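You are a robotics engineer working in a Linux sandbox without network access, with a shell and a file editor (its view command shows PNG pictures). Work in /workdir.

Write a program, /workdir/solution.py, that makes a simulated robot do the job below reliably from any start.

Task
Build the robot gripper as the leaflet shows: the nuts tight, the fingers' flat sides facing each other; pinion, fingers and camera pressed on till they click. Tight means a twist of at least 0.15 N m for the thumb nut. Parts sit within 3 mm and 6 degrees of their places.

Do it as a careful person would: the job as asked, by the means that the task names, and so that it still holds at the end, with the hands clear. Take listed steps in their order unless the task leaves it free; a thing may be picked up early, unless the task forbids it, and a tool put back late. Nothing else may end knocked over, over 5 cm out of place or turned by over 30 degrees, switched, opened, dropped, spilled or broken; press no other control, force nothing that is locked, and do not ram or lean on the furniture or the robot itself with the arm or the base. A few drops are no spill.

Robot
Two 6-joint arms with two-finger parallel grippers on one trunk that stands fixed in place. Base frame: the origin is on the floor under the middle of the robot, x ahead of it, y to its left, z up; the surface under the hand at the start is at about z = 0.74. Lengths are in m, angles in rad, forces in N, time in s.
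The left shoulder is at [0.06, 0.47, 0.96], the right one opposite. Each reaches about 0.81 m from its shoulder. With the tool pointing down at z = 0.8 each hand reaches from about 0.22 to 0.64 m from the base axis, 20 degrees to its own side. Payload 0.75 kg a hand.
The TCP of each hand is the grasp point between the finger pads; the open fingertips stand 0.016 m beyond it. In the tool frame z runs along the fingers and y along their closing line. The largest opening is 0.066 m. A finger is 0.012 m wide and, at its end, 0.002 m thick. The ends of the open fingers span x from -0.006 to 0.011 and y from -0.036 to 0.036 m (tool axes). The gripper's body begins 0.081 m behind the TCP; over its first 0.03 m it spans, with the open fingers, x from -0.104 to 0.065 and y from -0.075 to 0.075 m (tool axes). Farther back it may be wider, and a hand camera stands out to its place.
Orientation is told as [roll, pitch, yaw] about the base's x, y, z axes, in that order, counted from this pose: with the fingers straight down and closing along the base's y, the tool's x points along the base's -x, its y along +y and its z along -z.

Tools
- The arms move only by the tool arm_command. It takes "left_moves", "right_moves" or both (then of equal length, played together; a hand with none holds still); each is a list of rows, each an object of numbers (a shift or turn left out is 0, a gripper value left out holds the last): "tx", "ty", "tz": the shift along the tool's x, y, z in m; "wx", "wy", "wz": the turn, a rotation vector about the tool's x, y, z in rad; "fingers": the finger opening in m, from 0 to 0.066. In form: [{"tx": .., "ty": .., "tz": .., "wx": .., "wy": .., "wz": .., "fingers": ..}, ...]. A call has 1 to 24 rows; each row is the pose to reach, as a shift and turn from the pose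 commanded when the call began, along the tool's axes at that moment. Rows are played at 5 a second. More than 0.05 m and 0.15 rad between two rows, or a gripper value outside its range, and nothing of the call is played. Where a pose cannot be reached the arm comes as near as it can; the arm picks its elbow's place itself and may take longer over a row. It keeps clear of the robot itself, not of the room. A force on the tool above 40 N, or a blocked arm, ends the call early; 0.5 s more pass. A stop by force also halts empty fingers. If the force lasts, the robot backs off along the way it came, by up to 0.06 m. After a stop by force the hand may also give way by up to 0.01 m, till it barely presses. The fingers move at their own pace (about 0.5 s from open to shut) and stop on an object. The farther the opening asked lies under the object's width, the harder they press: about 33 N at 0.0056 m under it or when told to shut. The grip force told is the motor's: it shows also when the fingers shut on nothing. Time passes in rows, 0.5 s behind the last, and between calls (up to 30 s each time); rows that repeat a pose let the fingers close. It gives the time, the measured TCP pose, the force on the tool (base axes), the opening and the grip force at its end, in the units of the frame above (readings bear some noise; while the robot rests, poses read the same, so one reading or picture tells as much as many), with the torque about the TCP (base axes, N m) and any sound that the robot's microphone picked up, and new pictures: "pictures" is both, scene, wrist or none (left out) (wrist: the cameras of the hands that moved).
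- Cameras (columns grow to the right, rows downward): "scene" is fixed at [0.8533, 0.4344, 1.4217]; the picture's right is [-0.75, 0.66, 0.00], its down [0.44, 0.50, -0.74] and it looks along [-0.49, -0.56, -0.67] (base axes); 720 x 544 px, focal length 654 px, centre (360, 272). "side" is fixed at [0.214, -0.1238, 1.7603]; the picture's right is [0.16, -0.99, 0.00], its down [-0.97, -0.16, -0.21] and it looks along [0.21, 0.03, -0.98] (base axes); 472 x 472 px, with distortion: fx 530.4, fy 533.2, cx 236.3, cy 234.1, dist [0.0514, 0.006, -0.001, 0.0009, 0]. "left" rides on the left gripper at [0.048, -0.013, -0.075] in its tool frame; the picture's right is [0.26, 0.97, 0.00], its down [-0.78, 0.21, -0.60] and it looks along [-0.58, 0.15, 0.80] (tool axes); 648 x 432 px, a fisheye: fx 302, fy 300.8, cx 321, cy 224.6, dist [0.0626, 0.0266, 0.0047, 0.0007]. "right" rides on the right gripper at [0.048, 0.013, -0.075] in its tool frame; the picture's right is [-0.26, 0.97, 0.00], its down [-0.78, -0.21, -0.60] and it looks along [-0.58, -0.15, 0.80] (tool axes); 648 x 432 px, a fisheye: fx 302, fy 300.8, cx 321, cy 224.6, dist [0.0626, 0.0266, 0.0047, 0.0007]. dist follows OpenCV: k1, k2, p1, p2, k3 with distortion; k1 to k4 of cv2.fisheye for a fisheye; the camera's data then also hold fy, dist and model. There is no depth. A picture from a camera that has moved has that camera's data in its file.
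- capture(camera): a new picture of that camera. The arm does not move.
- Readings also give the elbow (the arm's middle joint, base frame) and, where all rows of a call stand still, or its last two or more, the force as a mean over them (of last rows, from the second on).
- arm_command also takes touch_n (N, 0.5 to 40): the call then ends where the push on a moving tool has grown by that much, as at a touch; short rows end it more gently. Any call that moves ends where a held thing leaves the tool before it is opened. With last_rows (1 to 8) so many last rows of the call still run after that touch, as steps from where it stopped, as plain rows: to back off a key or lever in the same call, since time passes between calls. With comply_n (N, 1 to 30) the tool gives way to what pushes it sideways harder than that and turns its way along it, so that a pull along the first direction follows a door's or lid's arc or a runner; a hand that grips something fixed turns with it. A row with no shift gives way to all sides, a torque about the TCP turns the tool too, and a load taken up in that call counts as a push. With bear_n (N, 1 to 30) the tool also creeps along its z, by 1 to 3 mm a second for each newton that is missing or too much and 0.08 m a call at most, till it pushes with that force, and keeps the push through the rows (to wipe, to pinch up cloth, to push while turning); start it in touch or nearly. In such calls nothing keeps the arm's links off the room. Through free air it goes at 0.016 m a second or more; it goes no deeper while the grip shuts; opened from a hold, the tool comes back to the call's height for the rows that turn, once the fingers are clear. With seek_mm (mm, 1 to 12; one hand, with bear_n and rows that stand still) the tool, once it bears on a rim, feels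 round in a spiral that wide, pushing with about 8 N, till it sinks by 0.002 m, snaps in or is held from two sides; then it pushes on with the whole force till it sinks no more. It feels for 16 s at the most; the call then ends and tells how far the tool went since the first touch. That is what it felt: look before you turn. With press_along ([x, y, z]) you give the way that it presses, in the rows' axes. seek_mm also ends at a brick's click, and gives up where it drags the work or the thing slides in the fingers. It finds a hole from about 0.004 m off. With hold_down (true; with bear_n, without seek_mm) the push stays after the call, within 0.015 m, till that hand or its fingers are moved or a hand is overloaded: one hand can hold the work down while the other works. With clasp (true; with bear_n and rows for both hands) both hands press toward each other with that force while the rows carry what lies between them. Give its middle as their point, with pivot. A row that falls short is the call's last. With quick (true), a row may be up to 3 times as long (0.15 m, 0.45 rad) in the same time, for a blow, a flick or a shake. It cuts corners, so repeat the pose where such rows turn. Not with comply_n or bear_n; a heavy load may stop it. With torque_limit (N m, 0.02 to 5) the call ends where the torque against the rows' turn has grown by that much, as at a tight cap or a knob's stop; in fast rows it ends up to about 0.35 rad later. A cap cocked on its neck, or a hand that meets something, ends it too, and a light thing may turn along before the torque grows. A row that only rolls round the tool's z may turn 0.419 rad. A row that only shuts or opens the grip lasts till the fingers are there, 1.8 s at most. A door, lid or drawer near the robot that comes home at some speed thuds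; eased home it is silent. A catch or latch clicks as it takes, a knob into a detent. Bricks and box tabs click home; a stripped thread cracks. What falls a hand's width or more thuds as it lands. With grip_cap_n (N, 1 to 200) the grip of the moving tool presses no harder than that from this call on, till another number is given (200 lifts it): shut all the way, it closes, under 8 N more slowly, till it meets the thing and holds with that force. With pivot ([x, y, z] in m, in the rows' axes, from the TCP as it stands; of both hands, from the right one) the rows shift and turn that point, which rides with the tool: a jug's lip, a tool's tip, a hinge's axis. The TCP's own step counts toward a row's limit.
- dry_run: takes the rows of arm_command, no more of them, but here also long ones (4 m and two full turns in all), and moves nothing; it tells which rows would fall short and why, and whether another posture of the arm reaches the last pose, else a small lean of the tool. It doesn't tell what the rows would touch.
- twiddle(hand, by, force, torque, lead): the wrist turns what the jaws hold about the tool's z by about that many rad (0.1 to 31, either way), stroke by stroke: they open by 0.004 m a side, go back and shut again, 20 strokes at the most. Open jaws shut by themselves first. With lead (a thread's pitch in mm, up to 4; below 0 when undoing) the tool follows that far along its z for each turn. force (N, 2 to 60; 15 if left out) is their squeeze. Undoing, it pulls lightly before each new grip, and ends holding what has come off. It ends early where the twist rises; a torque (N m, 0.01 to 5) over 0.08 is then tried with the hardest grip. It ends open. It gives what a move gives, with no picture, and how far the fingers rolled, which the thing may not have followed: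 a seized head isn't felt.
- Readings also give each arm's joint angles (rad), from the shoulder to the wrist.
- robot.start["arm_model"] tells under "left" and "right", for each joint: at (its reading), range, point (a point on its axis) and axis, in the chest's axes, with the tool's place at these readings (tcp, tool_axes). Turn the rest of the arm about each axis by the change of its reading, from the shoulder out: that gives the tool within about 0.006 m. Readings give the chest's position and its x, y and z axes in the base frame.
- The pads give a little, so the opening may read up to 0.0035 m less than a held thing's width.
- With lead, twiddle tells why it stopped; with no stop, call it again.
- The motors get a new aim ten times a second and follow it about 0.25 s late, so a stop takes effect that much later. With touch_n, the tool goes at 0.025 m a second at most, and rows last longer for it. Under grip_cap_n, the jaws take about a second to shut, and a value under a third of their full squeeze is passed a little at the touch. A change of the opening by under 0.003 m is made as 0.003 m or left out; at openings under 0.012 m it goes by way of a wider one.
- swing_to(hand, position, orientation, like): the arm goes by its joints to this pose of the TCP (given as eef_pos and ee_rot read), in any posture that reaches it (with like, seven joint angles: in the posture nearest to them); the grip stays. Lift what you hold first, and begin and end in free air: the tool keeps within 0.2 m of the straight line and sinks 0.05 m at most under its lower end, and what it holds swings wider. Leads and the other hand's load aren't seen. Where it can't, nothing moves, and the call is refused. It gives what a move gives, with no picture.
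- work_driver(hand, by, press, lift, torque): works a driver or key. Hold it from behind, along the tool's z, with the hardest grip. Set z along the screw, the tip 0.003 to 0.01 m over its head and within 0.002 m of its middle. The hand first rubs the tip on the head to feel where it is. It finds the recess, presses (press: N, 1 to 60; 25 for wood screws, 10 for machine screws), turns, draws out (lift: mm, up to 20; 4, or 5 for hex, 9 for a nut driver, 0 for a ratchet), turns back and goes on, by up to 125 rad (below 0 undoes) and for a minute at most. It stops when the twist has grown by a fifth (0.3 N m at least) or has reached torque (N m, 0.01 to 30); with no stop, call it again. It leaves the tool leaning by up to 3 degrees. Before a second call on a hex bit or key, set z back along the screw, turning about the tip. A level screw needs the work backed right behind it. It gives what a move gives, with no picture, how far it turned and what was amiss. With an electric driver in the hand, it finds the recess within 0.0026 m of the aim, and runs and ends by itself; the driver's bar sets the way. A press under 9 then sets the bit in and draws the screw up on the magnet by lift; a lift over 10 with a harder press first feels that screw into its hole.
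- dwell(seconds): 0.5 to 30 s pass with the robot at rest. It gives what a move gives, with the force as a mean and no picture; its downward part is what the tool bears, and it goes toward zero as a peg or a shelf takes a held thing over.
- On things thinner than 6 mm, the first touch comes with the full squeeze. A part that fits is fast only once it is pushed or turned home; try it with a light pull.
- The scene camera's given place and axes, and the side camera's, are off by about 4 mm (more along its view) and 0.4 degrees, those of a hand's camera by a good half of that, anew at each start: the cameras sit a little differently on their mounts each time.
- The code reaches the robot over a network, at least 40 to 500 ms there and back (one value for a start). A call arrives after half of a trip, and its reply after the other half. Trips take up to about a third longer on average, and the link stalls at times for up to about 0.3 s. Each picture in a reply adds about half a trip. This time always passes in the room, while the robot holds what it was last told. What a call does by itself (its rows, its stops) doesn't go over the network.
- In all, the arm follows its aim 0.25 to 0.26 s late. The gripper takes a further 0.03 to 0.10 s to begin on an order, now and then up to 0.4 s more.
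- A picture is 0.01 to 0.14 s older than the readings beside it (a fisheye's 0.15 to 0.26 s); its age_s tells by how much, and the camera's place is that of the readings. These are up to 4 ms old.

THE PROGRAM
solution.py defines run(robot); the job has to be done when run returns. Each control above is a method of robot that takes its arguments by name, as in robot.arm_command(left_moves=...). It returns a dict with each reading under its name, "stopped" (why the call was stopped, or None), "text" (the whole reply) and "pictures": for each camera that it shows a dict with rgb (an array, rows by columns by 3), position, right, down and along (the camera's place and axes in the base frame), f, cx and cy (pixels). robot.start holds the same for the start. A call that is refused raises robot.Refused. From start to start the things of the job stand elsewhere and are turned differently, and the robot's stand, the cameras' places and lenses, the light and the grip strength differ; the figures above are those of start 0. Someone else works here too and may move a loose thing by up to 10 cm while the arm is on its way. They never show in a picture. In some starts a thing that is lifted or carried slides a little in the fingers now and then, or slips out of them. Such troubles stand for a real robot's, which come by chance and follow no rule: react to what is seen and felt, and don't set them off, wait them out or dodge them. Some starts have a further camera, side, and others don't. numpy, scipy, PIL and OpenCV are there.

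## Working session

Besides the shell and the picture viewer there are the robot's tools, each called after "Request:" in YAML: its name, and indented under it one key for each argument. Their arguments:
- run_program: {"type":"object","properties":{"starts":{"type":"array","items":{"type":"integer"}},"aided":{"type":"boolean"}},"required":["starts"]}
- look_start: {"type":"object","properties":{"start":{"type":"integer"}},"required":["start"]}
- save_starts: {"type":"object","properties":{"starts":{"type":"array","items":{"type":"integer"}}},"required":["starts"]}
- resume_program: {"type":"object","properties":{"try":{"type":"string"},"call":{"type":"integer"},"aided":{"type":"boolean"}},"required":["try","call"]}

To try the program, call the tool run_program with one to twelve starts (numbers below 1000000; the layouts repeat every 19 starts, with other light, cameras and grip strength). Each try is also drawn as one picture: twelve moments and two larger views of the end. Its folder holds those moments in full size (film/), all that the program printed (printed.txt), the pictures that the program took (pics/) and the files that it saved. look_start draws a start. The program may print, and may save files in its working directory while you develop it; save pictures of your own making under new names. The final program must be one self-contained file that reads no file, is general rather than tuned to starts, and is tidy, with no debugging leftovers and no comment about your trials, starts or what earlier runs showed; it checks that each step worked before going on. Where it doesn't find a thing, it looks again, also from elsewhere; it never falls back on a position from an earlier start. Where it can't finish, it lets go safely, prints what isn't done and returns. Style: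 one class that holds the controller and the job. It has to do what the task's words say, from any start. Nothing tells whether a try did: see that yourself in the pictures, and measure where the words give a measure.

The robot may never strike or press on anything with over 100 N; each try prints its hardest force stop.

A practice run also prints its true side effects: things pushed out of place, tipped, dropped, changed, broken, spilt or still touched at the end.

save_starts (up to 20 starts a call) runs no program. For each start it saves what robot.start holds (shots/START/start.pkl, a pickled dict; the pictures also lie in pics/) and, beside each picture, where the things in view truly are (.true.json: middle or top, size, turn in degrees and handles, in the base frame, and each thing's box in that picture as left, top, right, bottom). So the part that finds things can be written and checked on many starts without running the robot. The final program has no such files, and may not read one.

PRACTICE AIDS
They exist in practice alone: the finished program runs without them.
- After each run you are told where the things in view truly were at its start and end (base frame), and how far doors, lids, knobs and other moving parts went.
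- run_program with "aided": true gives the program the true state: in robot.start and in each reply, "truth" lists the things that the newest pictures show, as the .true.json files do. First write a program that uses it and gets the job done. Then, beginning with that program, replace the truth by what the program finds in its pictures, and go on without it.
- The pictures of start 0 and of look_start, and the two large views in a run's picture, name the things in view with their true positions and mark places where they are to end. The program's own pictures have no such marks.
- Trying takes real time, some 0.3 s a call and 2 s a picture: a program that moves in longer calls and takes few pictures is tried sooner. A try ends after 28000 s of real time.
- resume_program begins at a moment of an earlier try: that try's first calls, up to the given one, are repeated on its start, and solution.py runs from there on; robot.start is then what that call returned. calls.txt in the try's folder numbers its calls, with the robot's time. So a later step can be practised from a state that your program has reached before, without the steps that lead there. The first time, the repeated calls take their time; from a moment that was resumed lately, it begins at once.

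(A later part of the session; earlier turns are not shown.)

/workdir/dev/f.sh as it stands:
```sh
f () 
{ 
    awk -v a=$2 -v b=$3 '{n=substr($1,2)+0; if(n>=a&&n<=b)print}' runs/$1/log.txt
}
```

View /workdir/tmp/a.png

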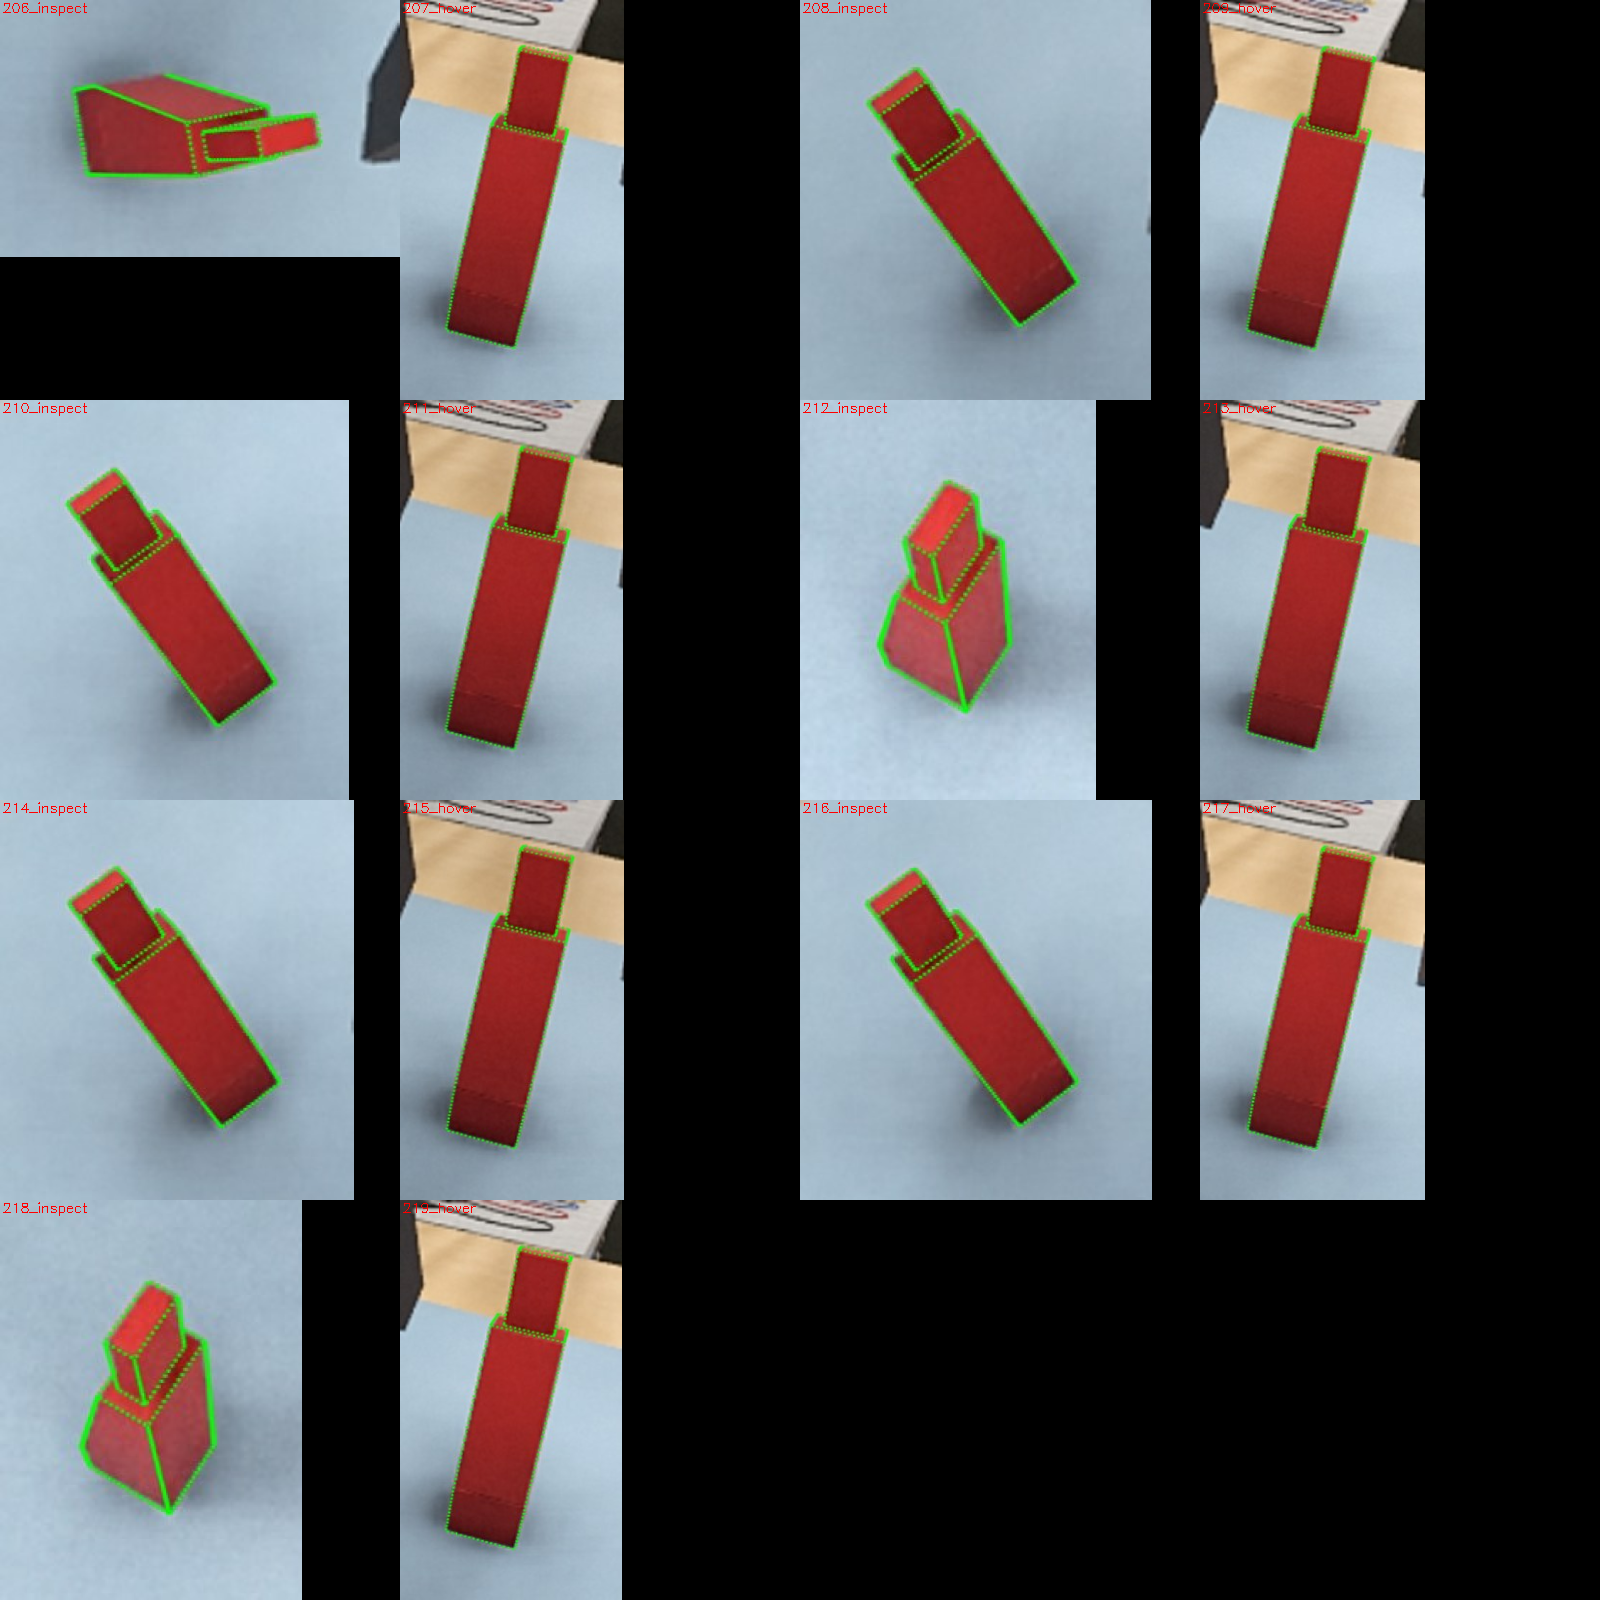

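```bash
cd /workdir && . dev/f.sh; f 043_start77 150 225 | cut -c1-200; f 043_start122 610 640 | cut -c1-200; grep -n "peg" src/*.py | cut -c1-200
```

```text
[150 416] hover 0.82 [ 0.1 -4.2 -2.6 -1.1  0.3 -0. ] #80
[151 419] down [ 1.1  0.  -0.6  0.3  0.1 -0.3]
[152 420] shut left [1.  0.1 0.7 0.1 0.2 0. ] open 14.2 of 15.0 25.3
[153 422]   hold sup 0.52 n 276 in 0.80 [ 0.4 -2.2  0.7  2.2  0.   0.4] #81
[153 422] ck held5 153
[155 431]   hold sup 0.65 n 305 in 0.77 [ 0.8 -1.4 -3.5 -2.5 -0.3 -0.5] #82
[155 431]   assembly sup 0.72 n 482 [ 0.   0.4 -0.8 -0.4  0.4 -0.1] #83
[156 434]   hold sup 0.69 n 298 in 0.75 [ 0.1 -0.3 -1.  -0.7 -0.3 -0. ] #84
[156 434]   assembly sup 0.79 n 509 [ 0.1  0.7 -0.1 -0.2  0.1 -0.1] #85
[156 434] TRY keeper 1 [-1.6  0.4] aim [0. 0.] z 3.8 [1.4 0.4 0.1] enc 837.6 Fz 2.1 bias [ 1.2 -0.1  3.3] 
[157 437]   hold sup 0.76 n 193 in 0.74 [-0.  -0.5 -0.   0.3  0.   0.1] #86
[157 437]   assembly sup 0.74 n 393 [ 0.2  1.2 -0.2 -0.1  0.1 -0.3] #87
[157 437] TRY keeper 2 [ 0.5 -0.1] aim [0. 0.] z -5.0 [-0.5 -0.2  0.4] enc 828.8 Fz 2.0 bias [0.9 0.2 3.3] 
[158 439] SINK left 4.2 F [ 1.2 -0.2  5.8] [ 2 18  9  2  0 -2] 
[159 440]   hold sup 0.75 n 201 in 0.70 [-0.   0.6  0.2 -0.7  0.   0.1] #88
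[159 440]   assembly sup 0.67 n 363 [ 0.3  0.7 -0.1 -0.1  0.1 -0.1] #89
[159 440] HOME [ 1.6 -2.3  5.1] [-0.3 -0.6  0.4] F [ 4.5 -3.   1.3] False
[160 443]   hold sup 0.76 n 201 in 0.71 [-0.  -0.5  0.1  0.   0.   0. ] #90
[160 443]   assembly sup 0.73 n 392 [ 0.1  0.9 -0.  -0.1  0.1 -0.1] #91
[160 443] TRY keeper 3 [0.8 0.7] aim [-0.2  0. ] z -5.1 [-0.2 -0.  -0.2] enc 828.5 Fz 3.0 bias [0.5 0.1 3.3] 
[161 445] SINK left 3.8 F [ 4.5 -3.2  7.4] [ 0 20  2  7  3 -3] 
[162 446]   hold sup 0.80 n 192 in 0.70 [-0.   0.4  0.2 -0.6  0.   0. ] #92
[162 446]   assembly sup 0.66 n 385 [ 0.2  0.4 -0.9 -0.1  0.3 -0.3] #93
[162 446] HOME [ 0.8 -0.8  5. ] [-0.2 -0.3  0. ] F [ 9.5 -9.2  2.6] False
[165 451]   assembly sup 0.62 n 1103 [-0.3  1.1  0.3 -0.2  0.8 -0.1] #94
[165 451]   slider -1 y 3 fill 649/732 sup 0.63 n 248 [-0.3  2.6 -0. ] [ 0.  -0.3 -0.3] #95
[165 451]   slider 1 y 0 fill 738/890 sup 0.63 n 232 [-0.1  0.3 -0. ] [-0.  -0.4 -0. ] #96
[165 451] PLACED keeper sup 0.36 n 226 fill -0.33 [ 2.7 -0.  -0.7] [-0.2 -0.1  0.1] #97
[166 455]   assembly sup 0.65 n 1648 [0.5 0.8 0.5 0.  0.5 0.2] #98
[166 455]   slider -1 y 3 fill 618/797 sup 0.69 n 206 [0.3 2.6 0.3] [ 0.1 -0.3 -0.2] #99
[166 455]   slider 1 y 0 fill 759/858 sup 0.76 n 217 [0.5 0.2 0.4] [ 0.  -0.1 -0.3] #100
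[166 455] PLACED keeper sup 0.32 n 190 fill 0.09 [ 1.3 -0.1 -2.3] [0.5 2.7 0.4] #101
[168 460] anchor right True [0 0 0 0 0 0]
[169 464]   assembly sup 0.63 n 1432 [ 0.1  0.2 -0.2 -0.1  0.7  0.3] #102
[169 464]   slider -1 y 4 fill 699/831 sup 0.55 n 215 [0.1 2.9 0. ] [ 0.1 -0.2 -0.5] #103
[169 464]   slider 1 y 1 fill 571/676 sup 0.74 n 187 [0.6 0.7 0.3] [ 0.  -0.1 -0.1] #104
[169 464] PLACED keeper sup 0.43 n 238 fill -0.24 [-0.9 -0.7 -1.1] [-0.5 -0.3 -0.6] #105
[169 464] TROUBLE the keeper is not on its place
[173 472] anchor left True [ 0 -1  1  0 -2  0]
[174 475] inspect keeper 0.90 rival 0.00 tilt 16 [ 92. 218.   4.] #106
[175 481] inspect keeper 0.90 rival 0.52 tilt 0 [ 89. 218.  14.] #107
[175 481] MOVE keeper left final [23, 22] elbow [np.float64(1.13), np.float64(0.7)] w 15 [0.  0.  3.5]
[177 492] hover 1.02 [-1.5 -1.2 -1.4 -0.2  1.4  0.2] #108
[178 494] down [-0.5 -0.8  0.2  0.   0.1 -0. ]
[179 495] shut left [-0.6 -0.2  1.1 -0.1  0.2 -0. ] open 13.9 of 15.0 24.3
[180 498]   hold sup 0.81 n 217 in 0.73 [-0.2  0.5 -1.1  0.3  0.1 -0.3] #109
[180 498] ck held5 180
[181 501]   hold sup 0.70 n 186 in 0.68 [ 0.1 -0.7  0.4  0.5  0.  -0.2] #110
[181 501]   assembly sup 0.76 n 421 [ 0.2  0.7 -0.3 -0.1  0.3 -0.3] #111
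[182 504]   hold sup 0.75 n 188 in 0.66 [-0.   0.2 -0.1 -0.1 -0.  -0.1] #112
[182 504]   assembly sup 0.74 n 420 [ 0.1  0.4 -0.2 -0.2  0.2 -0.1] #113
[182 504] TRY keeper 1 [ 0.4 -0. ] aim [0. 0.] z 7.3 [ 0.3 -0.1  0.2] enc 837.0 Fz 2.8 bias [-0.3  0.1  1.1] 
[183 507]   hold sup 0.82 n 187 in 0.61 [ 0.1 -0.3  0.6  0.7  0.  -0.1] #114
[183 507]   assembly sup 0.75 n 362 [ 0.3  0.7 -0.6 -0.2  0.3 -0.2] #115
[183 507] TRY keeper 2 [-2.7 -2.3] aim [0. 0.] z -0.9 [ 0.6 -0.2 -0.2] enc 827.8 Fz 6.1 bias [1.2 1.2 1.1] 
[184 511]   hold sup 0.76 n 204 in 0.61 [-0.1  0.6 -0.4  0.5  0.1 -0. ] #116
[184 511]   assembly sup 0.71 n 434 [ 0.1  0.7 -0.8 -0.1  0.4 -0.3] #117
[184 511] TRY keeper 3 [-0.1  1.1] aim [0. 0.] z -4.3 [ 0.5 -0.2  0.2] enc 824.3 Fz 2.1 bias [1.2 0.9 1.1] 
[185 512] SINK left 3.9 F [-3.6  3.2  4.8] [ 3 19  5 -3 -4  1] 
[186 514]   hold sup 0.82 n 162 in 0.61 [ 0.   0.1 -0.1 -0.  -0.  -0. ] #118
[186 514]   assembly sup 0.68 n 494 [ 0.2  0.7 -0.1 -0.2  0.2 -0.1] #119
[186 514] HOME [0.  0.9 3.5] [ 0.4 -0.1 -0.2] F [ 6.8 -6.5 -0.6] False
[189 518]   assembly sup 0.66 n 1203 [-0.1  1.  -0.  -0.3  0.9  0. ] #120
[189 518]   slider -1 y 3 fill 477/725 sup 0.57 n 248 [-0.3  2.3 -0. ] [ 0.  -0.3 -0.4] #121
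[189 518]   slider 1 y 0 fill 740/890 sup 0.64 n 231 [0.  0.2 0.1] [-0.  -0.4  0. ] #122
[189 518] PLACED keeper sup 0.85 n 213 fill 0.46 [0.1 0.4 0.5] [ 0.1 -0.2 -0. ] #123
[189 518] DONE 5 keeper cpu 46 mem 246
[189 518] ck done5 189
[190 522] inspect keeper 0.94 rival 0.00 tilt 0 [62. -6.  2.] #124
[190 522] MOVE keeper left down [38, 29] elbow [np.float64(0.9), np.float64(1.26)] w 15 [  0. -48.   5.]
[191 555] hover 0.94 [ 2.6  0.2 -1.5  1.6 -3.   0.4] #125
[193 558] anchor left True [ 0  0  9  0 -6  6]
[193 558] TROUBLE the left arm was stopped: stopped in row 6 (left hand): the force on the tool passed its limit at 40 N (the readings are from after the stop); the commanded pose is now the measured 
[197 568] inspect keeper 0.94 rival 0.53 tilt 0 [60. -5.  2.] #126
[197 568] MOVE keeper left down [38, 29] elbow [np.float64(0.91), np.float64(1.57)] w 15 [ 0. 48.  5.]
[199 606] hover 0.95 [-1.1 -1.3 -1.3 -1.2  3.4  0.4] #127
[201 609] anchor left True [ 0  5  9 -3 -5 10]
[201 609] TROUBLE the left arm was stopped: stopped in row 5 (left hand): the force on the tool passed its limit at 40 N (the readings are from after the stop); the commanded pose is now the measured 
[210 631] anchor right True [0 0 0 0 0 0]
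[216 657] survey 10
[217 662] inspect keeper 1.00 rival 0.53 tilt 0 [60. -8.  2.] #128
[217 662] MOVE keeper right down [45, 29] elbow [np.float64(0.97), np.float64(1.15)] w 15 [  0. -48.   5.]
[219 700] hover 0.95 [ 0.5  0.3 -0.4  0.  -0.3  0. ] #129
[220 702] down [ 0.2  2.1 -1.1 -0.2  0.3  0.4]
[222 705] down [-1.1  1.7 -2.4 -0.3  0.3  0.5]
[224 709] down [ 0.3 -0.9 -1.3 -0.1  0.2 -0.1]
[225 710] shut right [ 0.6 -0.6 -0.9 -0.1  0.2  0.1] open 13.9 of 15.0 24.7
[610 1760] SINK left -0.3 F [0.7 0.5 8.7] [ 1 22  6  1 -2 -1] 
[611 1761] PRESS 14 dz -0.3 F [ 8.1  7.5 13.4] 
[612 1763] PRESS 21 dz -1.6 F [-4.8 -4.4 15.2] ['heard: snap']
[616 1768]   assembly sup 0.71 n 1329 [ 1.7  0.9 -0.9 -0.1  0.3  0.2] #240
[616 1768]   slider -1 y 0 fill 919/1201 sup 0.68 n 344 [0.3 0.  0. ] [ 0.  -0.1  0.7] #241
[616 1768]   slider 1 y 1 fill 1074/1313 sup 0.63 n 314 [-0.3  1.3  0.2] [ 0.1 -0.3  0.5] #242
[616 1768] PLACED finger sup 0.69 n 251 fill 0.87 [-0.3  0.5  1.5] [-0.2 -0.2 -0.1] #243
[616 1768] DONE 12 finger cpu 110 mem 238
[616 1768] ck done12 616
[617 1773] inspect pad 0.98 rival 0.64 tilt 0 [  19. -156.   11.] #244
[617 1773] open end 0.77 1
[617 1773] MOVE pad right final [0, 0] elbow [np.float64(1.39), np.float64(0.99)] w 18 [ 0.  0. 11.]
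[618 1779] hover 1.01 [-0.1  1.8  0.3 -0.4  0.4 -2.4] #245
[618 1779] open end 1.44 1
[619 1782] down [ 0.4 -0.3  0.7 -0.1  0.  -0.1]
[621 1784] anchor right True [ 0  1 -2 -1  3  0]
[621 1784] TROUBLE the right arm was stopped: stopped in row 1 (right hand): the force on the tool passed its limit at 40 N (the readings are from after the stop); the commanded pose is now the measur
[624 1789] inspect pad 0.93 rival 0.92 tilt 90 [ 137. -347.   -1.] #246
[625 1795] inspect pad 0.95 rival 0.91 tilt 90 [ 139. -346.   -1.] #247
[626 1798] inspect pad 0.97 rival 0.62 tilt 90 [ 137. -346.   -1.] #248
[626 1798] open end -0.06 3
[626 1798] MOVE pad right down [15, 54] elbow [np.float64(0.56), np.float64(1.65)] w 12 [0. 0. 6.]
[627 1806] hover 0.87 [ 0.5 -1.1  2.2  3.  -0.5 -1. ] #249
[627 1806] open end 0.06 1
[628 1808] down [ 0.7  2.3  7.2 -0.2  0.7 -0.2]
[630 1812] down [-0.2 -0.6  1.  -0.1  0.3 -0.3]
[631 1813] shut right [-0.4 -0.1  1.6 -0.1  0.3  0.1] open 10.8 of 12.0 32.1
[632 1815]   hold sup 0.54 n 107 in 0.81 [ 2.   0.3 -1.6 -0.  -1.3  0.1] #250
[633 1820]   hold sup 0.66 n 110 in 0.88 [ 0.4  0.1 -0.1  0.2 -0.3  0.2] #251
[637 1829] inspect pad 0.97 rival 0.00 tilt 0 [  14. -267.   11.] #252
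[637 1829] open end 0.83 1
[637 1829] MOVE pad right final [0, 0] elbow [np.float64(1.6), np.float64(0.99)] w 18 [ 0.  0. 11.]
[638 1836] hover 1.00 [ 0.2  1.3 -0.1 -0.3  0.3 -2.5] #253
[638 1836] open end 1.52 1
[639 1838] down [-0.  -1.  -0.3 -0.1 -0.  -0.2]
[640 1840] shut right [ 0.5 -1.4  0.8  0.2  0.   0.1] open 16.7 of 18.0 32.0
src/d_kit.py:38:                  pegs=[block(-34.5, -27, y - 3.7, y + 3.7, 0, 8) for y in (-155, -210)],
src/e_core.py:191:        fixed = (self.base_shape, self.fixtures.rails, self.fixtures.socket, self.fixtures.pegs)
src/f_find.py:139:                for other, M in self.obstacles() if other is not self.fixtures.rails and other is not self.fixtures.pegs):
```

```bash
cd /workdir && cat src/g_plan.py; sed -n 1,122p src/c_arm.py | grep -n -A22 "def strain"; grep -n "shunned" src/*.py | cut -c1-220
```

```text
from f_find import *


class Planner(Finder):

    # ------------------------------------------------------------ choosing grips

    def fits(self, kind, M, grip, width, things, gap):
        """Whether the hand has room to come to a grip on a part at M, opened by a gap each side, and to close."""
        tool, opening = M @ grip, min(WIDEST, width + 2 * gap)
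        return all(self.clearance(None, tool @ shift((0, 0, -back)), opened, near, False, kind.dip) > least
                   for back, opened, near, least in ((0, opening, things, 0.25 * gap), (0.02, opening, things, 1.5 * MM),
                                                     (0, min(width, opening), [], 0.25 * gap)))

    def grip_costs(self, kind, M, floor, rise=0.02, final=False):
        """For each arm, the cost of each grip on a part at M that has to rise by some height or, if final, to be fitted."""
        grips = grips_of(kind)
        tools = M @ grips.poses
        rows = tools[:, 2]
        jaws = rows[:, :3] @ (JAW.corners * (1, 0, 1)).T - np.abs(rows[:, 1:2]) * (JAW.corners[:, 1] + grips.widths[:, None] / 2 + 0.004)
        lowest = rows[:, 3] + np.minimum(jaws.min(1) - MM, (rows[:, :3] @ PALM.corners.T).min(1) - 0.006)
        chosen = (lowest > floor - kind.dip) & (grips.costs < (1 if final else np.inf))
        tilt, skew = np.arccos(np.clip(-rows[chosen, 2], -1, 1)), rows[chosen, 1]
        costs = np.full((2, len(tools)), np.inf, np.float32)
        for cost, arm in zip(costs, self.arms):
            low, *away = (strain(arm, backward(arm.shoulder, poses)) for poses in (
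                tools[chosen], shift(UP * rise) @ tools[chosen], tools[chosen] @ shift((0, 0, -0.025))))
            cost[chosen] = np.max([low, *away], axis=0) + 0.8 * tilt ** 2 + 6 * np.maximum(0, tilt - 0.7) ** 2 + 3 * skew ** 2
            if final:
                cost[chosen] += 3 * low + kind.upright * tilt ** 2 + 15 * np.maximum(0, tilt - 0.5) ** 2 + 20 * skew ** 2
        return costs

    def free_spots(self, part):
        """Roomy places on the mat where a part can be put down: for either arm and for both."""
        xs, ys = np.arange(MAT_LOW[0] + 0.02, MAT_HIGH[0] - 0.02, 0.01), np.arange(MAT_LOW[1] + 0.02, MAT_HIGH[1] - 0.01, 0.01)
        local = np.stack([*np.meshgrid(xs, ys), np.zeros((len(ys), len(xs)))], -1).reshape(-1, 3)
        spots, room = move(self.base, local), 0.02 + np.minimum(local[:, :2] - MAT_LOW, MAT_HIGH - local[:, :2]).min(1)
        for shape, M in self.known_things(part):
            points = move(M, shape.points[::5])
            apart = np.linalg.norm(spots[:, None, :2] - points[:, :2], axis=-1)
            room = np.minimum(room, (apart + 0.02 * (shape is self.fixtures.flat) - 0.02 * (shape is self.base_shape)).min(1))
        room = np.minimum(room - part.kind.shape.radius, 0.045)
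        far = np.array([np.linalg.norm((spots - arm.shoulder)[:, :2], axis=1) for arm in self.arms])
        chosen = []
        for awkward in (*np.abs(far - 0.42), np.maximum(0, far.max(0) - 0.5), np.maximum(0, far.max(0) - 0.5)):
            merit = room - 0.1 * awkward - sum(np.linalg.norm(spots - spot, axis=1) < 0.06 for spot in chosen)
            chosen.append(spots[np.argmax(merit)])
        return chosen

    def first_grips(self, part, things, slants, gap):
        """For each arm and grip on a loose part, the least cost and the slant of the hand that gives it."""
        kind, grips, costs = part.kind, grips_of(part.kind), []
        for slant in slants:
            poses, askew = slanted(part.pose @ grips.poses, slant) @ inverse(grips.poses), np.linalg.norm(slant)
            near = things + [(kind.hull, part.pose)] * bool(askew)
            costs.append(self.grip_costs(kind, poses, self.base[2, 3] - MAT_THICKNESS) + 3 * askew)
            for g in np.flatnonzero(np.isfinite(costs[-1].min(0))):
                if not self.fits(kind, poses[g], grips.poses[g], grips.widths[g] + SLANT_WIDTH * askew, near, gap):
                    costs[-1][:, g] = np.inf
        least = np.min(costs, axis=0)
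        for arm, g in part.shunned:
            least[int(arm is self.arms[1])] += 0.7 * np.exp(-(np.abs(grips.poses - grips.poses[g]).max((1, 2)) / 0.3) ** 2)
        return least, slants[np.argmin(costs, axis=0)]

    def plan(self, part, step, at_once=True):
        """The next move of a part toward a step's place: arm, grip, and where to put it, if need be on the mat first.

        Where no grip is in reach the hand comes at a slant, and the part turns as the fingers close."""
        kind, grips, things, verdicts = part.kind, grips_of(part.kind), self.obstacles(part), {}
        floor = self.base[2, 3]

        def roomy(M, g, gap):
            key = (np.round(M @ grips.poses[g], 4) + 0.0).tobytes()
            if key not in verdicts:
                verdicts[key] = self.fits(kind, M, grips.poses[g], grips.widths[g], things, gap)
            return verdicts[key]

        for count, gap, good_enough in ((1, 0.004, 2.5), (7, 0.004, 4), (13, 0.004, 5), (None, 0.004, 5), (None, 0.002, np.inf)):
            start, slants = self.first_grips(part, things, SLANTS[:count], gap)
            if start.min() < good_enough:
                break
        places = list(shift(UP * kind.drop) @ self.base @ step.place @ kind.alike)
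        coming = [self.grip_costs(kind, M, floor, step.depth + 0.01, True) for M in places]
        for M, costs in zip(places, coming):
            costs[:, [g for g in np.flatnonzero(np.isfinite(costs.min(0))) if not roomy(M, g, 0.001)]] = np.inf
        if kind.name == 'nut':
            coming = list(np.max([np.roll(coming, turn_steps, 0) for turn_steps in range(4)], axis=0))
        going, goals, barred = list(coming), len(places), np.where(~slants.any(-1) & at_once, 0, np.inf)
        if (start + barred + np.min(coming, axis=0) + grips.costs).min() > REGRIP:
            for spot, up, heading in itertools.product(self.free_spots(part), kind.stands, np.arange(12) * np.pi / 6):
                places.append(laid(kind.shape, rot_z(heading) @ turn_onto(up, UP), spot[:2], floor))
                coming.append(self.grip_costs(kind, tipped(kind, places[-1], grips.poses), floor))
                going.append(self.grip_costs(kind, places[-1], floor))
        coming, going, final = np.array(coming), np.array(going), np.arange(len(places)) < goals
        for _ in range(300):
            to_go = np.where(final, 0, np.inf).astype(np.float32)
            for _ in range(4):
                holding = (coming + to_go[:, None, None]).min(0) + grips.costs
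                to_go = np.where(final, 0, (going + holding).min((1, 2)) + REGRIP).astype(np.float32)
            onward = coming + to_go[:, None, None]
            onward[:goals] += barred
            total = start + onward.min(0) + grips.costs
            if not np.isfinite(total.min()):
                break
            k, g = np.unravel_index(np.argmin(total), total.shape)
            i = np.argmin(onward[:, k, g])
            place = places[i] if final[i] else tipped(kind, places[i], grips.poses[[g]])[0]
            checks = [] if final[i] else [(coming, place, g), (going, places[i], np.argmin((going[i] + holding).min(0)))]
            crowded = [(costs, h) for costs, M, h in checks if not roomy(M, h, 0.004)]
            if not crowded:
                self.note('plan', total.min())
                return Rec(arm=self.arms[k], index=g, grip=grips.poses[g], slant=slants[k, g], width=grips.widths[g],
                           place=place, rest=places[i], final=final[i])
            for costs, h in crowded:
                costs[i][:, (np.abs(grips.poses - grips.poses[h]) < (0.14, 0.14, 0.14, 0.003)).all((1, 2))] = np.inf
        return None

    def gets_hemmed_in(self, part, step):
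        """Whether the parts to be fitted before a step would bar most of the good grips on a loose part."""
        kind, grips = part.kind, grips_of(part.kind)
        coming = [(self.kit[other.name].shape, self.base @ other.place) for other in self.steps[:step.number] if not other.part]
        if not coming or np.linalg.norm((part.pose - self.base)[:3, 3]) > 0.25:
            return False
        costs = self.grip_costs(kind, part.pose, self.base[2, 3] - MAT_THICKNESS).min(0) + grips.costs
        good = []
        for g in np.argsort(costs)[:np.isfinite(costs).sum()]:
            if len(good) == 30 or good and costs[g] > costs[good[0]] + 0.7:
                break
            if self.fits(kind, part.pose, grips.poses[g], grips.widths[g], [(self.base_shape, self.base)], 0.004):
                good.append(g)
        return 4 * sum(self.clearance(None, part.pose @ grips.poses[g], min(WIDEST, grips.widths[g] + 0.016), coming, False, 0.02)
                       > 0.006 for g in good) <= len(good)
66:def strain(arm, q):
67-    """A cost of postures that grows toward the arm's limits and is infinite beyond them."""
68-    elbow, bend, rolls = q[..., 2], q[..., 4], np.abs(q - arm.zero)[..., [3, 5]]
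69-    allowed = ((elbow > 0.3) & (elbow < 2.6) & (bend > 0.2) & (bend < 2.0) & (rolls[..., 0] < 2.0)
70-               & (rolls[..., 1] < 2.92) & (np.abs(q[..., 0]) < 1.6) & (q[..., 1] - arm.zero[1] < -0.17))
71-    cost = sum(np.maximum(0, excess) ** 2 for excess in (
72-        (0.7 - elbow) * 2.5, (0.55 - elbow) * 7, (0.6 - bend) * 2.5, rolls[..., 1] - 2.5))
73-    return np.where(allowed, cost, np.inf)
74-
75-
76-def read_pose(reply, name):
77-    return pose(Rotation.from_euler('xyz', reply[name + '_ee_rot']).as_matrix() @ DOWN, reply[name + '_eef_pos'])
78-
79-
80-JAW = make_shape([(outline(-21, 20, 5.4, 24, -38), outline(-1.7, 7.8, 0, 2, 16.3)),
81-                  (outline(-26, 28, 6.6, 27, -47), outline(-21, 21.5, 5.4, 26, -38)),
82-                  (outline(-29, 26, 7.5, 28, -60), outline(-26, 28, 6.6, 27, -47)),
83-                  block(-30, 20, 7.5, 28, -81, -60)], step=2)
84-PALM = make_shape([block(-32, 32, -75, 75, -130, -81), block(30, 65, -35, 35, -130, -78),
85-                   (outline(-112, -30, -26, 26, -130), outline(-104, -30, -26, 26, -92)),
86-                   block(-28, 28, -30, 30, -225, -130)], step=8)
87-JAW_EDGES = (np.array([[(-2.05, 0.11, 16.6), (-23.08, 5.89, -42.53)], [(-1.23, -0.04, 17.3), (5.06, 0.12, 17.64)],
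88-                       [(7.77, 2.14, 18.47), (16.78, 19.98, -24.94)], [(2.03, 2.06, -0.98), (8.7, 5.53, -35.36)],
src/f_find.py:99:                   eye=view.camera[:3, 3], step=None, failures=0, shunned=[], handy=False, sure=0)
src/g_plan.py:61:        for arm, g in part.shunned:
src/h_hand.py:34:        part.shunned.append((arm, plan.index))
src/h_hand.py:39:            part.shunned, part.failures = [], part.failures - 1
src/h_hand.py:133:            part.shunned = []
src/h_hand.py:136:            part.pose, part.shunned = plan.rest, []
```

```bash
cd /workdir && cat src/f_find.py
```

```text
from e_core import *


class Finder(Core):

    # ------------------------------------------------------------ finding the loose parts

    def known_things(self, without=None):
        return self.obstacles(without) + [(self.fixtures.flat, self.base)]

    def blots(self, view, colour, masks):
        """Blots of a colour that are not on these things: a point behind each one's middle, its radius and its area."""
        mask = likeness(view.image[::2, ::2] * view.gain, colour) > 0.2
        cells = np.argwhere(mask)
        eye, ways = view.camera[:3, 3], rays(view.lens, cells[:, ::-1] * 2.0) @ view.camera[:3, :3].T
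        lengths = (self.base[2, 3] - eye[2]) / np.minimum(ways[:, 2], -0.05)
        ground = eye + ways * lengths[:, None]
        local = move(inverse(self.base), ground)
        keep = (lengths < 0.45) & ((local[:, :2] > WORK_LOW) & (local[:, :2] < WORK_HIGH)).all(1) & (before_leaflet(local) > -0.01)
        keep &= in_picture(view, move(inverse(view.camera), ground))[1]
        for shape, M in [(shape, view.camera @ N) for shape, N, _ in view.covers] + masks:
            back = inverse(M)
            keep[keep] = ~blocked(shape, move(back, eye), move(back, ground[keep]), -1.5 * MM)
        mask[tuple(cells[~keep].T)] = False
        count, labels = cv2.connectedComponents(cv2.morphologyEx(mask.astype(np.uint8), cv2.MORPH_OPEN, np.ones((2, 2))))
        found = []
        for label in range(1, count):
            own = labels[tuple(cells.T)] == label
            if own.any():
                way, length = unit(ways[own].max(0) + ways[own].min(0)), lengths[own].mean()
                found.append(Rec(view=view, point=eye + way * length, area=own.sum() * (2 * length / view.lens.f[0]) ** 2,
                                 radius=np.linalg.norm(ways[own] - way, axis=1).max() * length, cost=length / -way[2]))
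        return found

    def ground_under(self, kind, points):
        """Under each of some points, the height of what a loose part could rest on."""
        floor, eye = self.floor_under(points), points.mean(0) + 5 * UP
        if kind.name == 'keeper':
            floor = floor + RAIL_TOP * (np.abs(move(inverse(self.base), points) - self.fixtures.rails.middle)[:, :2] < 0.044).all(1)
        fixed = [(shape, self.base) for shape in (self.base_red, self.fixtures.rails, self.fixtures.socket)]
        fixed += [(part.kind.shape, part.pose) for part in self.parts if part.step]
        share = entries(fixed, eye, np.c_[points[:, :2], floor] - eye).min(0)
        return eye[2] + (floor - eye[2]) * np.minimum(share, 1)

    def on_ray(self, kind, turns, eye, point):
        """For each of some rotations, the pose of a part that rests on the ground with its middle on a ray."""
        shape, way, poses = kind.shape, (point - eye) / (point - eye)[2], []
        levels = self.base[2, 3] + np.arange(0.1, -0.012, -0.002)
        ground = self.ground_under(kind, eye + way * (levels - eye[2])[:, None])
        for R in turns:
            height = (R @ shape.middle)[2] - (shape.corners @ R[2]).min()
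            floor = ground[np.argmax(np.r_[(levels - height)[:-1] <= ground[:-1], True])]
            poses.append(laid(shape, R, (eye + way * (floor + height - eye[2]))[:2], floor))
        return poses

    def lies_level(self, kind, M):
        """Whether nothing under a part is higher than the ground round its centre, so that it cannot be leaning."""
        around = np.array([X, -X, Y, -Y]) * 0.004
        rim = self.ground_under(kind, (move(M, kind.shape.points[::4])[:, None] + around).reshape(-1, 3))
        return self.ground_under(kind, move(M, kind.centre) + 1.5 * around).min() > rim.max() - 2 * MM

    def masks_for(self, kind, M, others):
        """Of some things, those to be left out of a part's picture; if it lies high up, only those of its colour."""
        low = move(M, kind.shape.corners)[:, 2].min() < self.base[2, 3] + 0.004
        return [(shape, N) for shape, N in others if low or kind.colour in shape.colours]

    def rate(self, view, kind, found, others):
        """How surely a fit shows the part: by the blot that it fills and by the edges that it explains."""
        seen = contrast(view, view.camera, kind.shape, found.pose, kind.colour, self.masks_for(kind, found.pose, others))
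        edges = 0.4 + (found.support - 0.4) * found.count / kind.edge_count
        likely = 0.03 * ((kind.alike[:, :3, 2] @ found.pose[2, :3]).max() > 0.95) - 0.04 * (not at_rest(kind, found.pose))
        return (0.3 * seen.inside - 0.3 * seen.outside + 0.6 * edges) * min(1, 0.3 + seen.seen) + likely

    def identify(self, view, kind, point, slack, ups, others, most=6):
        """The poses, best first, in which a part may lie near a point with one of these directions up."""
        shape, eye, size = kind.shape, view.camera[:3, 3], 40 if kind.shape.radius < 0.03 else 56
        poses = self.on_ray(kind, postures(kind, ups, 12 * int(1.5 + shape.radius / 0.018)), eye, point)
        half = 1.25 * shape.radius
        patch = make_patch(view, view.camera, move(poses[0], shape.middle), half + slack, int(size * (1 + slack / half)),
                           self.masks_for(kind, poses[0], others))
        matches, tried = match_outlines(patch, kind.colour, shape, poses, size), []
        upright = [match for match in matches if match[1][2, 2] > 0.95]
        reverse = [match for match in upright if match[1][:2, 0] @ upright[0][1][:2, 0] < -0.5]
        for _, M, way in upright[:1] + reverse[:1] + matches:
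            rivals = [other for other, _ in tried if np.abs(other[2, :3] - M[2, :3]).max() < 0.01]
            if len(tried) < most and len(rivals) < 2 and all(unlike(kind, M, other) > 0.5 for other, _ in tried):
                tried.append((M, way))
        found = []
        for M, way in tried:
            M, = self.on_ray(kind, [M[:3, :3]], eye, move(M, shape.middle) + way)
            level = ups is kind.rests and self.lies_level(kind, M)
            found.append(self.refit(view, kind, M, LEVEL_SPREAD if level else LEANING_SPREAD, others))
        return sorted(found, key=lambda item: -item.score)

    def refit(self, view, kind, M, spread, others):
        wide = 3.0 + 0.002 * view.lens.f[0] / np.linalg.norm(M[:3, 3] - view.camera[:3, 3])
        found = fit([(kind.shape, np.eye(4))], M, [(view, view.camera)], spread, (wide, 4, 3, 3, 2, 1.5, 1, 1), kind.colour, others)
        return Rec(kind=kind, pose=found.pose, score=self.rate(view, kind, found, others), support=found.support,
                   eye=view.camera[:3, 3], step=None, failures=0, shunned=[], handy=False, sure=0)

    def take_stock(self, views):
        """Add the loose parts that these views show and that are not known yet: first beside known things, then on them."""
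        for on_things, kind in itertools.product((False, True), sorted(self.kit.values(), key=lambda kind: -kind.shape.radius)):
            if not self.lacking(kind):
                continue
            sides = np.sort(kind.shape.high - kind.shape.low)
            usual, doubtful = 0.8 * sides[2] * np.mean(sides[:2]), []
            masks = [(shape, M) for shape, M in self.known_things() if not on_things or kind.colour in shape.colours]
            blots = [blot for view in views for blot in self.blots(view, kind.colour, masks) if 0.2 < blot.area / usual < 4]
            for blot in sorted(blots, key=lambda blot: blot.cost + 0.2 * abs(np.log(blot.area / usual)))[:8 + 4 * kind.count]:
                known = self.known_things()
                explained = any(blocked(shape, move(inverse(M), blot.view.camera[:3, 3]), move(inverse(M), blot.point[None]))[0]
                                for shape, M in known if shape is kind.shape)
                if self.lacking(kind) and not explained:
                    slack = max(0.008, blot.radius - 0.5 * kind.shape.radius)
                    part = self.identify(blot.view, kind, blot.point, slack, kind.rests, known, 4)[0]
                    self.note('blot', blot, part)
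                    if part.score > 0.82:
                        self.admit(part)
                    elif part.score > (0.3 if on_things else 0.5):
                        doubtful.append(part)
            for part in sorted(doubtful, key=lambda part: self.doubt(part) - part.score):
                if on_things or not self.doubt(part):
                    self.admit(part)

    def doubt(self, part):
        """How often a close look found no such part at this place."""
        middle = move(part.pose, part.kind.shape.middle)
        return sum(kind is part.kind and np.linalg.norm(middle - point) < 0.02 for kind, point in self.decoys)

    def lacking(self, kind):
        return kind.count - sum(part.kind is kind for part in self.parts)

    def admit(self, part):
        """Take a part on the list, unless all of its kind are there or something else fills its place."""
        shape, middle = part.kind.shape, move(part.pose, part.kind.shape.middle)
        if self.lacking(part.kind) and before_leaflet(move(inverse(self.base), middle)) > -0.005 and all(
                distance_between(shape, part.pose, other, M) > -4 * MM and np.linalg.norm(middle - move(M, other.middle)) > 0.012
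                for other, M in self.obstacles() if other is not self.fixtures.rails and other is not self.fixtures.pegs):
            self.parts.append(part)

    def survey_poses(self, low, high):
        """Few tool poses, each with its arm, from which the hand cameras see all of a rectangle on the table."""
        xs, ys = (np.linspace(a + 0.02, b - 0.02, int((b - a) / 0.025)) for a, b in zip(low, high))
        cells = np.stack([*np.meshgrid(xs, ys), np.zeros((len(ys), len(xs)))], -1).reshape(-1, 3)
        cells = move(self.base, cells[before_leaflet(cells) > 0.01])
        round_ = np.array([(0.025, 0, 0), (-0.025, 0, 0), (0, 0.025, 0), (0, -0.025, 0), (0, 0, 0.03)])
        options = []
        for arm in self.arms:
            for target in cells[self.rng.permutation(len(cells))[:40]]:
                for cost, tool in self.viewpoints(arm, target, 0.26, (-0.3, 0, 1), (-0.35, 0, 0.35))[:24:4]:
                    if cost < 1 and tool[1, 3] * arm.side > -0.12 and self.clearance(arm, tool, WIDEST, []) > 0.019:
                        seen = Rec(image=np.empty((*arm.picture_size, 0)), lens=arm.lens)
                        points = move(inverse(tool @ arm.mount), cells[:, None] + round_)
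                        free = in_picture(seen, points)[1].all(1)
                        ways = cells - (tool @ arm.mount)[:3, 3]
                        free &= (np.linalg.norm(ways, axis=1) < 0.36) & (unit(ways)[:, 2] < -0.65)
                        for N in jaw_poses(WIDEST):
                            back = inverse(N) @ arm.mount
                            free[free] = ~blocked(JAW, back[:3, 3], move(back, points[free].reshape(-1, 3))).reshape(-1, 5).any(1)
                        options.append((free, cost, arm, tool))
        unseen, chosen = np.ones(len(cells), bool), []
        while options and len(chosen) < 12:
            free, _, arm, tool = max(options, key=lambda o: (o[0] & unseen).sum() * (1 - 0.3 * o[1]))
            if (free & unseen).sum() < 3:
                break
            unseen &= ~free
            chosen.append((arm, tool))
        return sorted(chosen, key=lambda item: (item[0].parked, item[0].side, -abs(item[1][1, 3])))

    def survey(self):
        """Look over the whole work area and find the loose parts anew."""
        views = [self.look_from(arm, tool, fingers=WIDEST) for arm, tool in self.survey_poses(WORK_LOW, WORK_HIGH)]
        self.parts = [part for part in self.parts if part.step]
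        self.note('survey', views)
        self.take_stock(views)

    def close_view(self, part, earlier):
        """Look at a part from near by, if possible from another side than in some earlier views."""
        shape, choices = part.kind.shape, []
        target = move(part.pose, shape.middle)
        things = [(other, inverse(N)) for other, N in self.obstacles(part)
                  if other is not self.fixtures.rails and depth_in(other, move(inverse(N), target)) < -0.006]
        for arm, distance in itertools.product(self.arms, (0.15, 0.18, 0.22)):
            for cost, M in self.viewpoints(arm, target, distance + 0.6 * shape.radius, (-0.42, 0, 1), (0, 0.25, 0.5))[:40]:
                way = unit(target - (M @ arm.mount)[:3, 3])
                novelty = min([np.linalg.norm(way - unit(target - view.camera[:3, 3])) for view in earlier], default=0)
                choices.append((cost + 5 * distance + 0.3 * arm.parked + 2 * (way[2] + 0.8) ** 2 - 2 * min(novelty, 0.8), arm, M))
        for _, arm, M in sorted(choices, key=lambda choice: choice[0]):
            eye = (M @ arm.mount)[:3, 3]
            if self.is_roomy(arm, M) and not any(blocked(other, move(back, eye), move(back, target[None]), -0.005)[0]
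                                                 for other, back in things):
                return self.look_from(arm, M, fingers=WIDEST)
        raise Trouble(f'there is no view of the {part.kind.name}')

    def inspect(self, part):
        """Make sure of a loose part's pose by close views; tells whether the part is there."""
        kind, views, guesses, others, before = part.kind, [], [], self.obstacles(part), part.pose
        for _ in range(3):
            view, point = self.close_view(part, views), move(part.pose, kind.shape.middle)
            found = self.identify(view, kind, point, 0.01 + 0.3 * kind.shape.radius, kind.rests, others)
            if 0.3 < found[0].score < 0.85:
                point = move(found[0].pose, kind.shape.middle)
                found += self.identify(view, kind, point, 0.3 * kind.shape.radius, kind.leans, others)
                found.append(self.refit(view, kind, part.pose, LEANING_SPREAD, others))
                found.sort(key=lambda guess: -guess.score)
            if found[0].score < 0.4 and not views:
                return False
            spread = (0.004, 0.004, 0.004, 0.06, 0.06, 0.06)
            guesses = [seen + [self.refit(view, kind, seen[0].pose, spread, others)] for seen in guesses[:3]]
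            guesses += [[guess] + [self.refit(old, kind, guess.pose, spread, others) for old in views] for guess in found[:3]]
            views.append(view)
            guesses.sort(key=lambda seen: -sum(guess.score for guess in seen))
            scores = [np.mean([guess.score for guess in seen]) for seen in guesses]
            part.pose, part.score = self.merged(guesses[0]), scores[0]
            rival = max([score for score, seen in zip(scores, guesses) if unlike(kind, seen[0].pose, part.pose) > 0.5], default=0)
            self.note('inspect', view, part, rival)
            plain = part.pose[2, 2] > 0.95 and part.score > 0.82 and at_rest(kind, part.pose) and self.lies_level(kind, part.pose)
            if (plain or len(views) > 1) and part.score > 0.7 and part.score > rival + 0.04:
                break
        if part.score > 0.55 and kind.name == 'pad':
            part.sure *= (before[:3, 2] @ part.pose[:3, 2]) ** 3
            self.find_open_end(part, views)
        return part.score > 0.55

    def find_open_end(self, pad, views):
        """Turn a pad's pose end for end if its hole, a dark patch in one end face, is at the other end; tells whether it was."""
        shape, evidence = pad.kind.shape, pad.sure
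        strips = [np.stack([*np.meshgrid(np.linspace(*xs, 7), ys), np.zeros((2, 7))], -1) * MM
                  for xs, ys in (((-4, 4), (-0.8, 0.8)), ((-6, 6), (3.9, 4.3)), ((-6, 6), (-4.3, -3.9)),
                                 ((6.6, 7.4), (-1.5, 1.5)), ((-7.4, -6.6), (-1.5, 1.5)))]
        for view in views:
            M = inverse(view.camera) @ self.refit(view, pad.kind, pad.pose, np.repeat([0.003, 0.05], 3), self.obstacles(pad)).pose
            facing = unit(inverse(M)[:3, 3] - shape.middle)[2]
            end = UP * (shape.high if facing > 0 else shape.low)
            middle, *rim = (sample(view.image, project(view.lens, move(M, strip + end))).mean() + 4 for strip in strips)
            evidence += np.clip(np.log(middle / min(rim)) / 0.12 + 1, -1.5, 1) * facing ** 3
        self.note('open end', pad, evidence, len(views))
        pad.sure = min(abs(evidence), 0.7)
        if evidence < 0:
            pad.pose = pad.pose @ pad.kind.looks_alike[-1]
        return evidence < 0

    def merged(self, seen):
        """One pose from several sightings, each of them sure across its line of sight and less so along it."""
        kind, best = seen[0].kind, max(seen, key=lambda guess: guess.score)
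        R, total, pull = best.pose[:3, :3], np.zeros((3, 3)), np.zeros(3)
        for guess in seen:
            middle = move(guess.pose, kind.shape.middle)
            way = unit(middle - guess.eye)
            weight = (np.eye(3) - 0.92 * np.outer(way, way)) * np.exp(10 * (guess.score - best.score))
            total, pull = total + weight, pull + weight @ middle
        up = R @ kind.ups[np.argmax(kind.ups @ R[2])]
        if up[2] > 0.998 and not kind.round:
            R = turn_onto(up, UP) @ R
        M = pose(R, np.linalg.solve(total, pull) - R @ kind.shape.middle)
        gap = move(M, kind.shape.corners)[:, 2].min() - self.ground_under(kind, move(M, [kind.centre]))[0]
        way = unit(move(M, kind.shape.middle) - best.eye)
        return shift(-way * gap / way[2]) @ M if abs(gap) < 0.004 and self.lies_level(kind, M) else M
```

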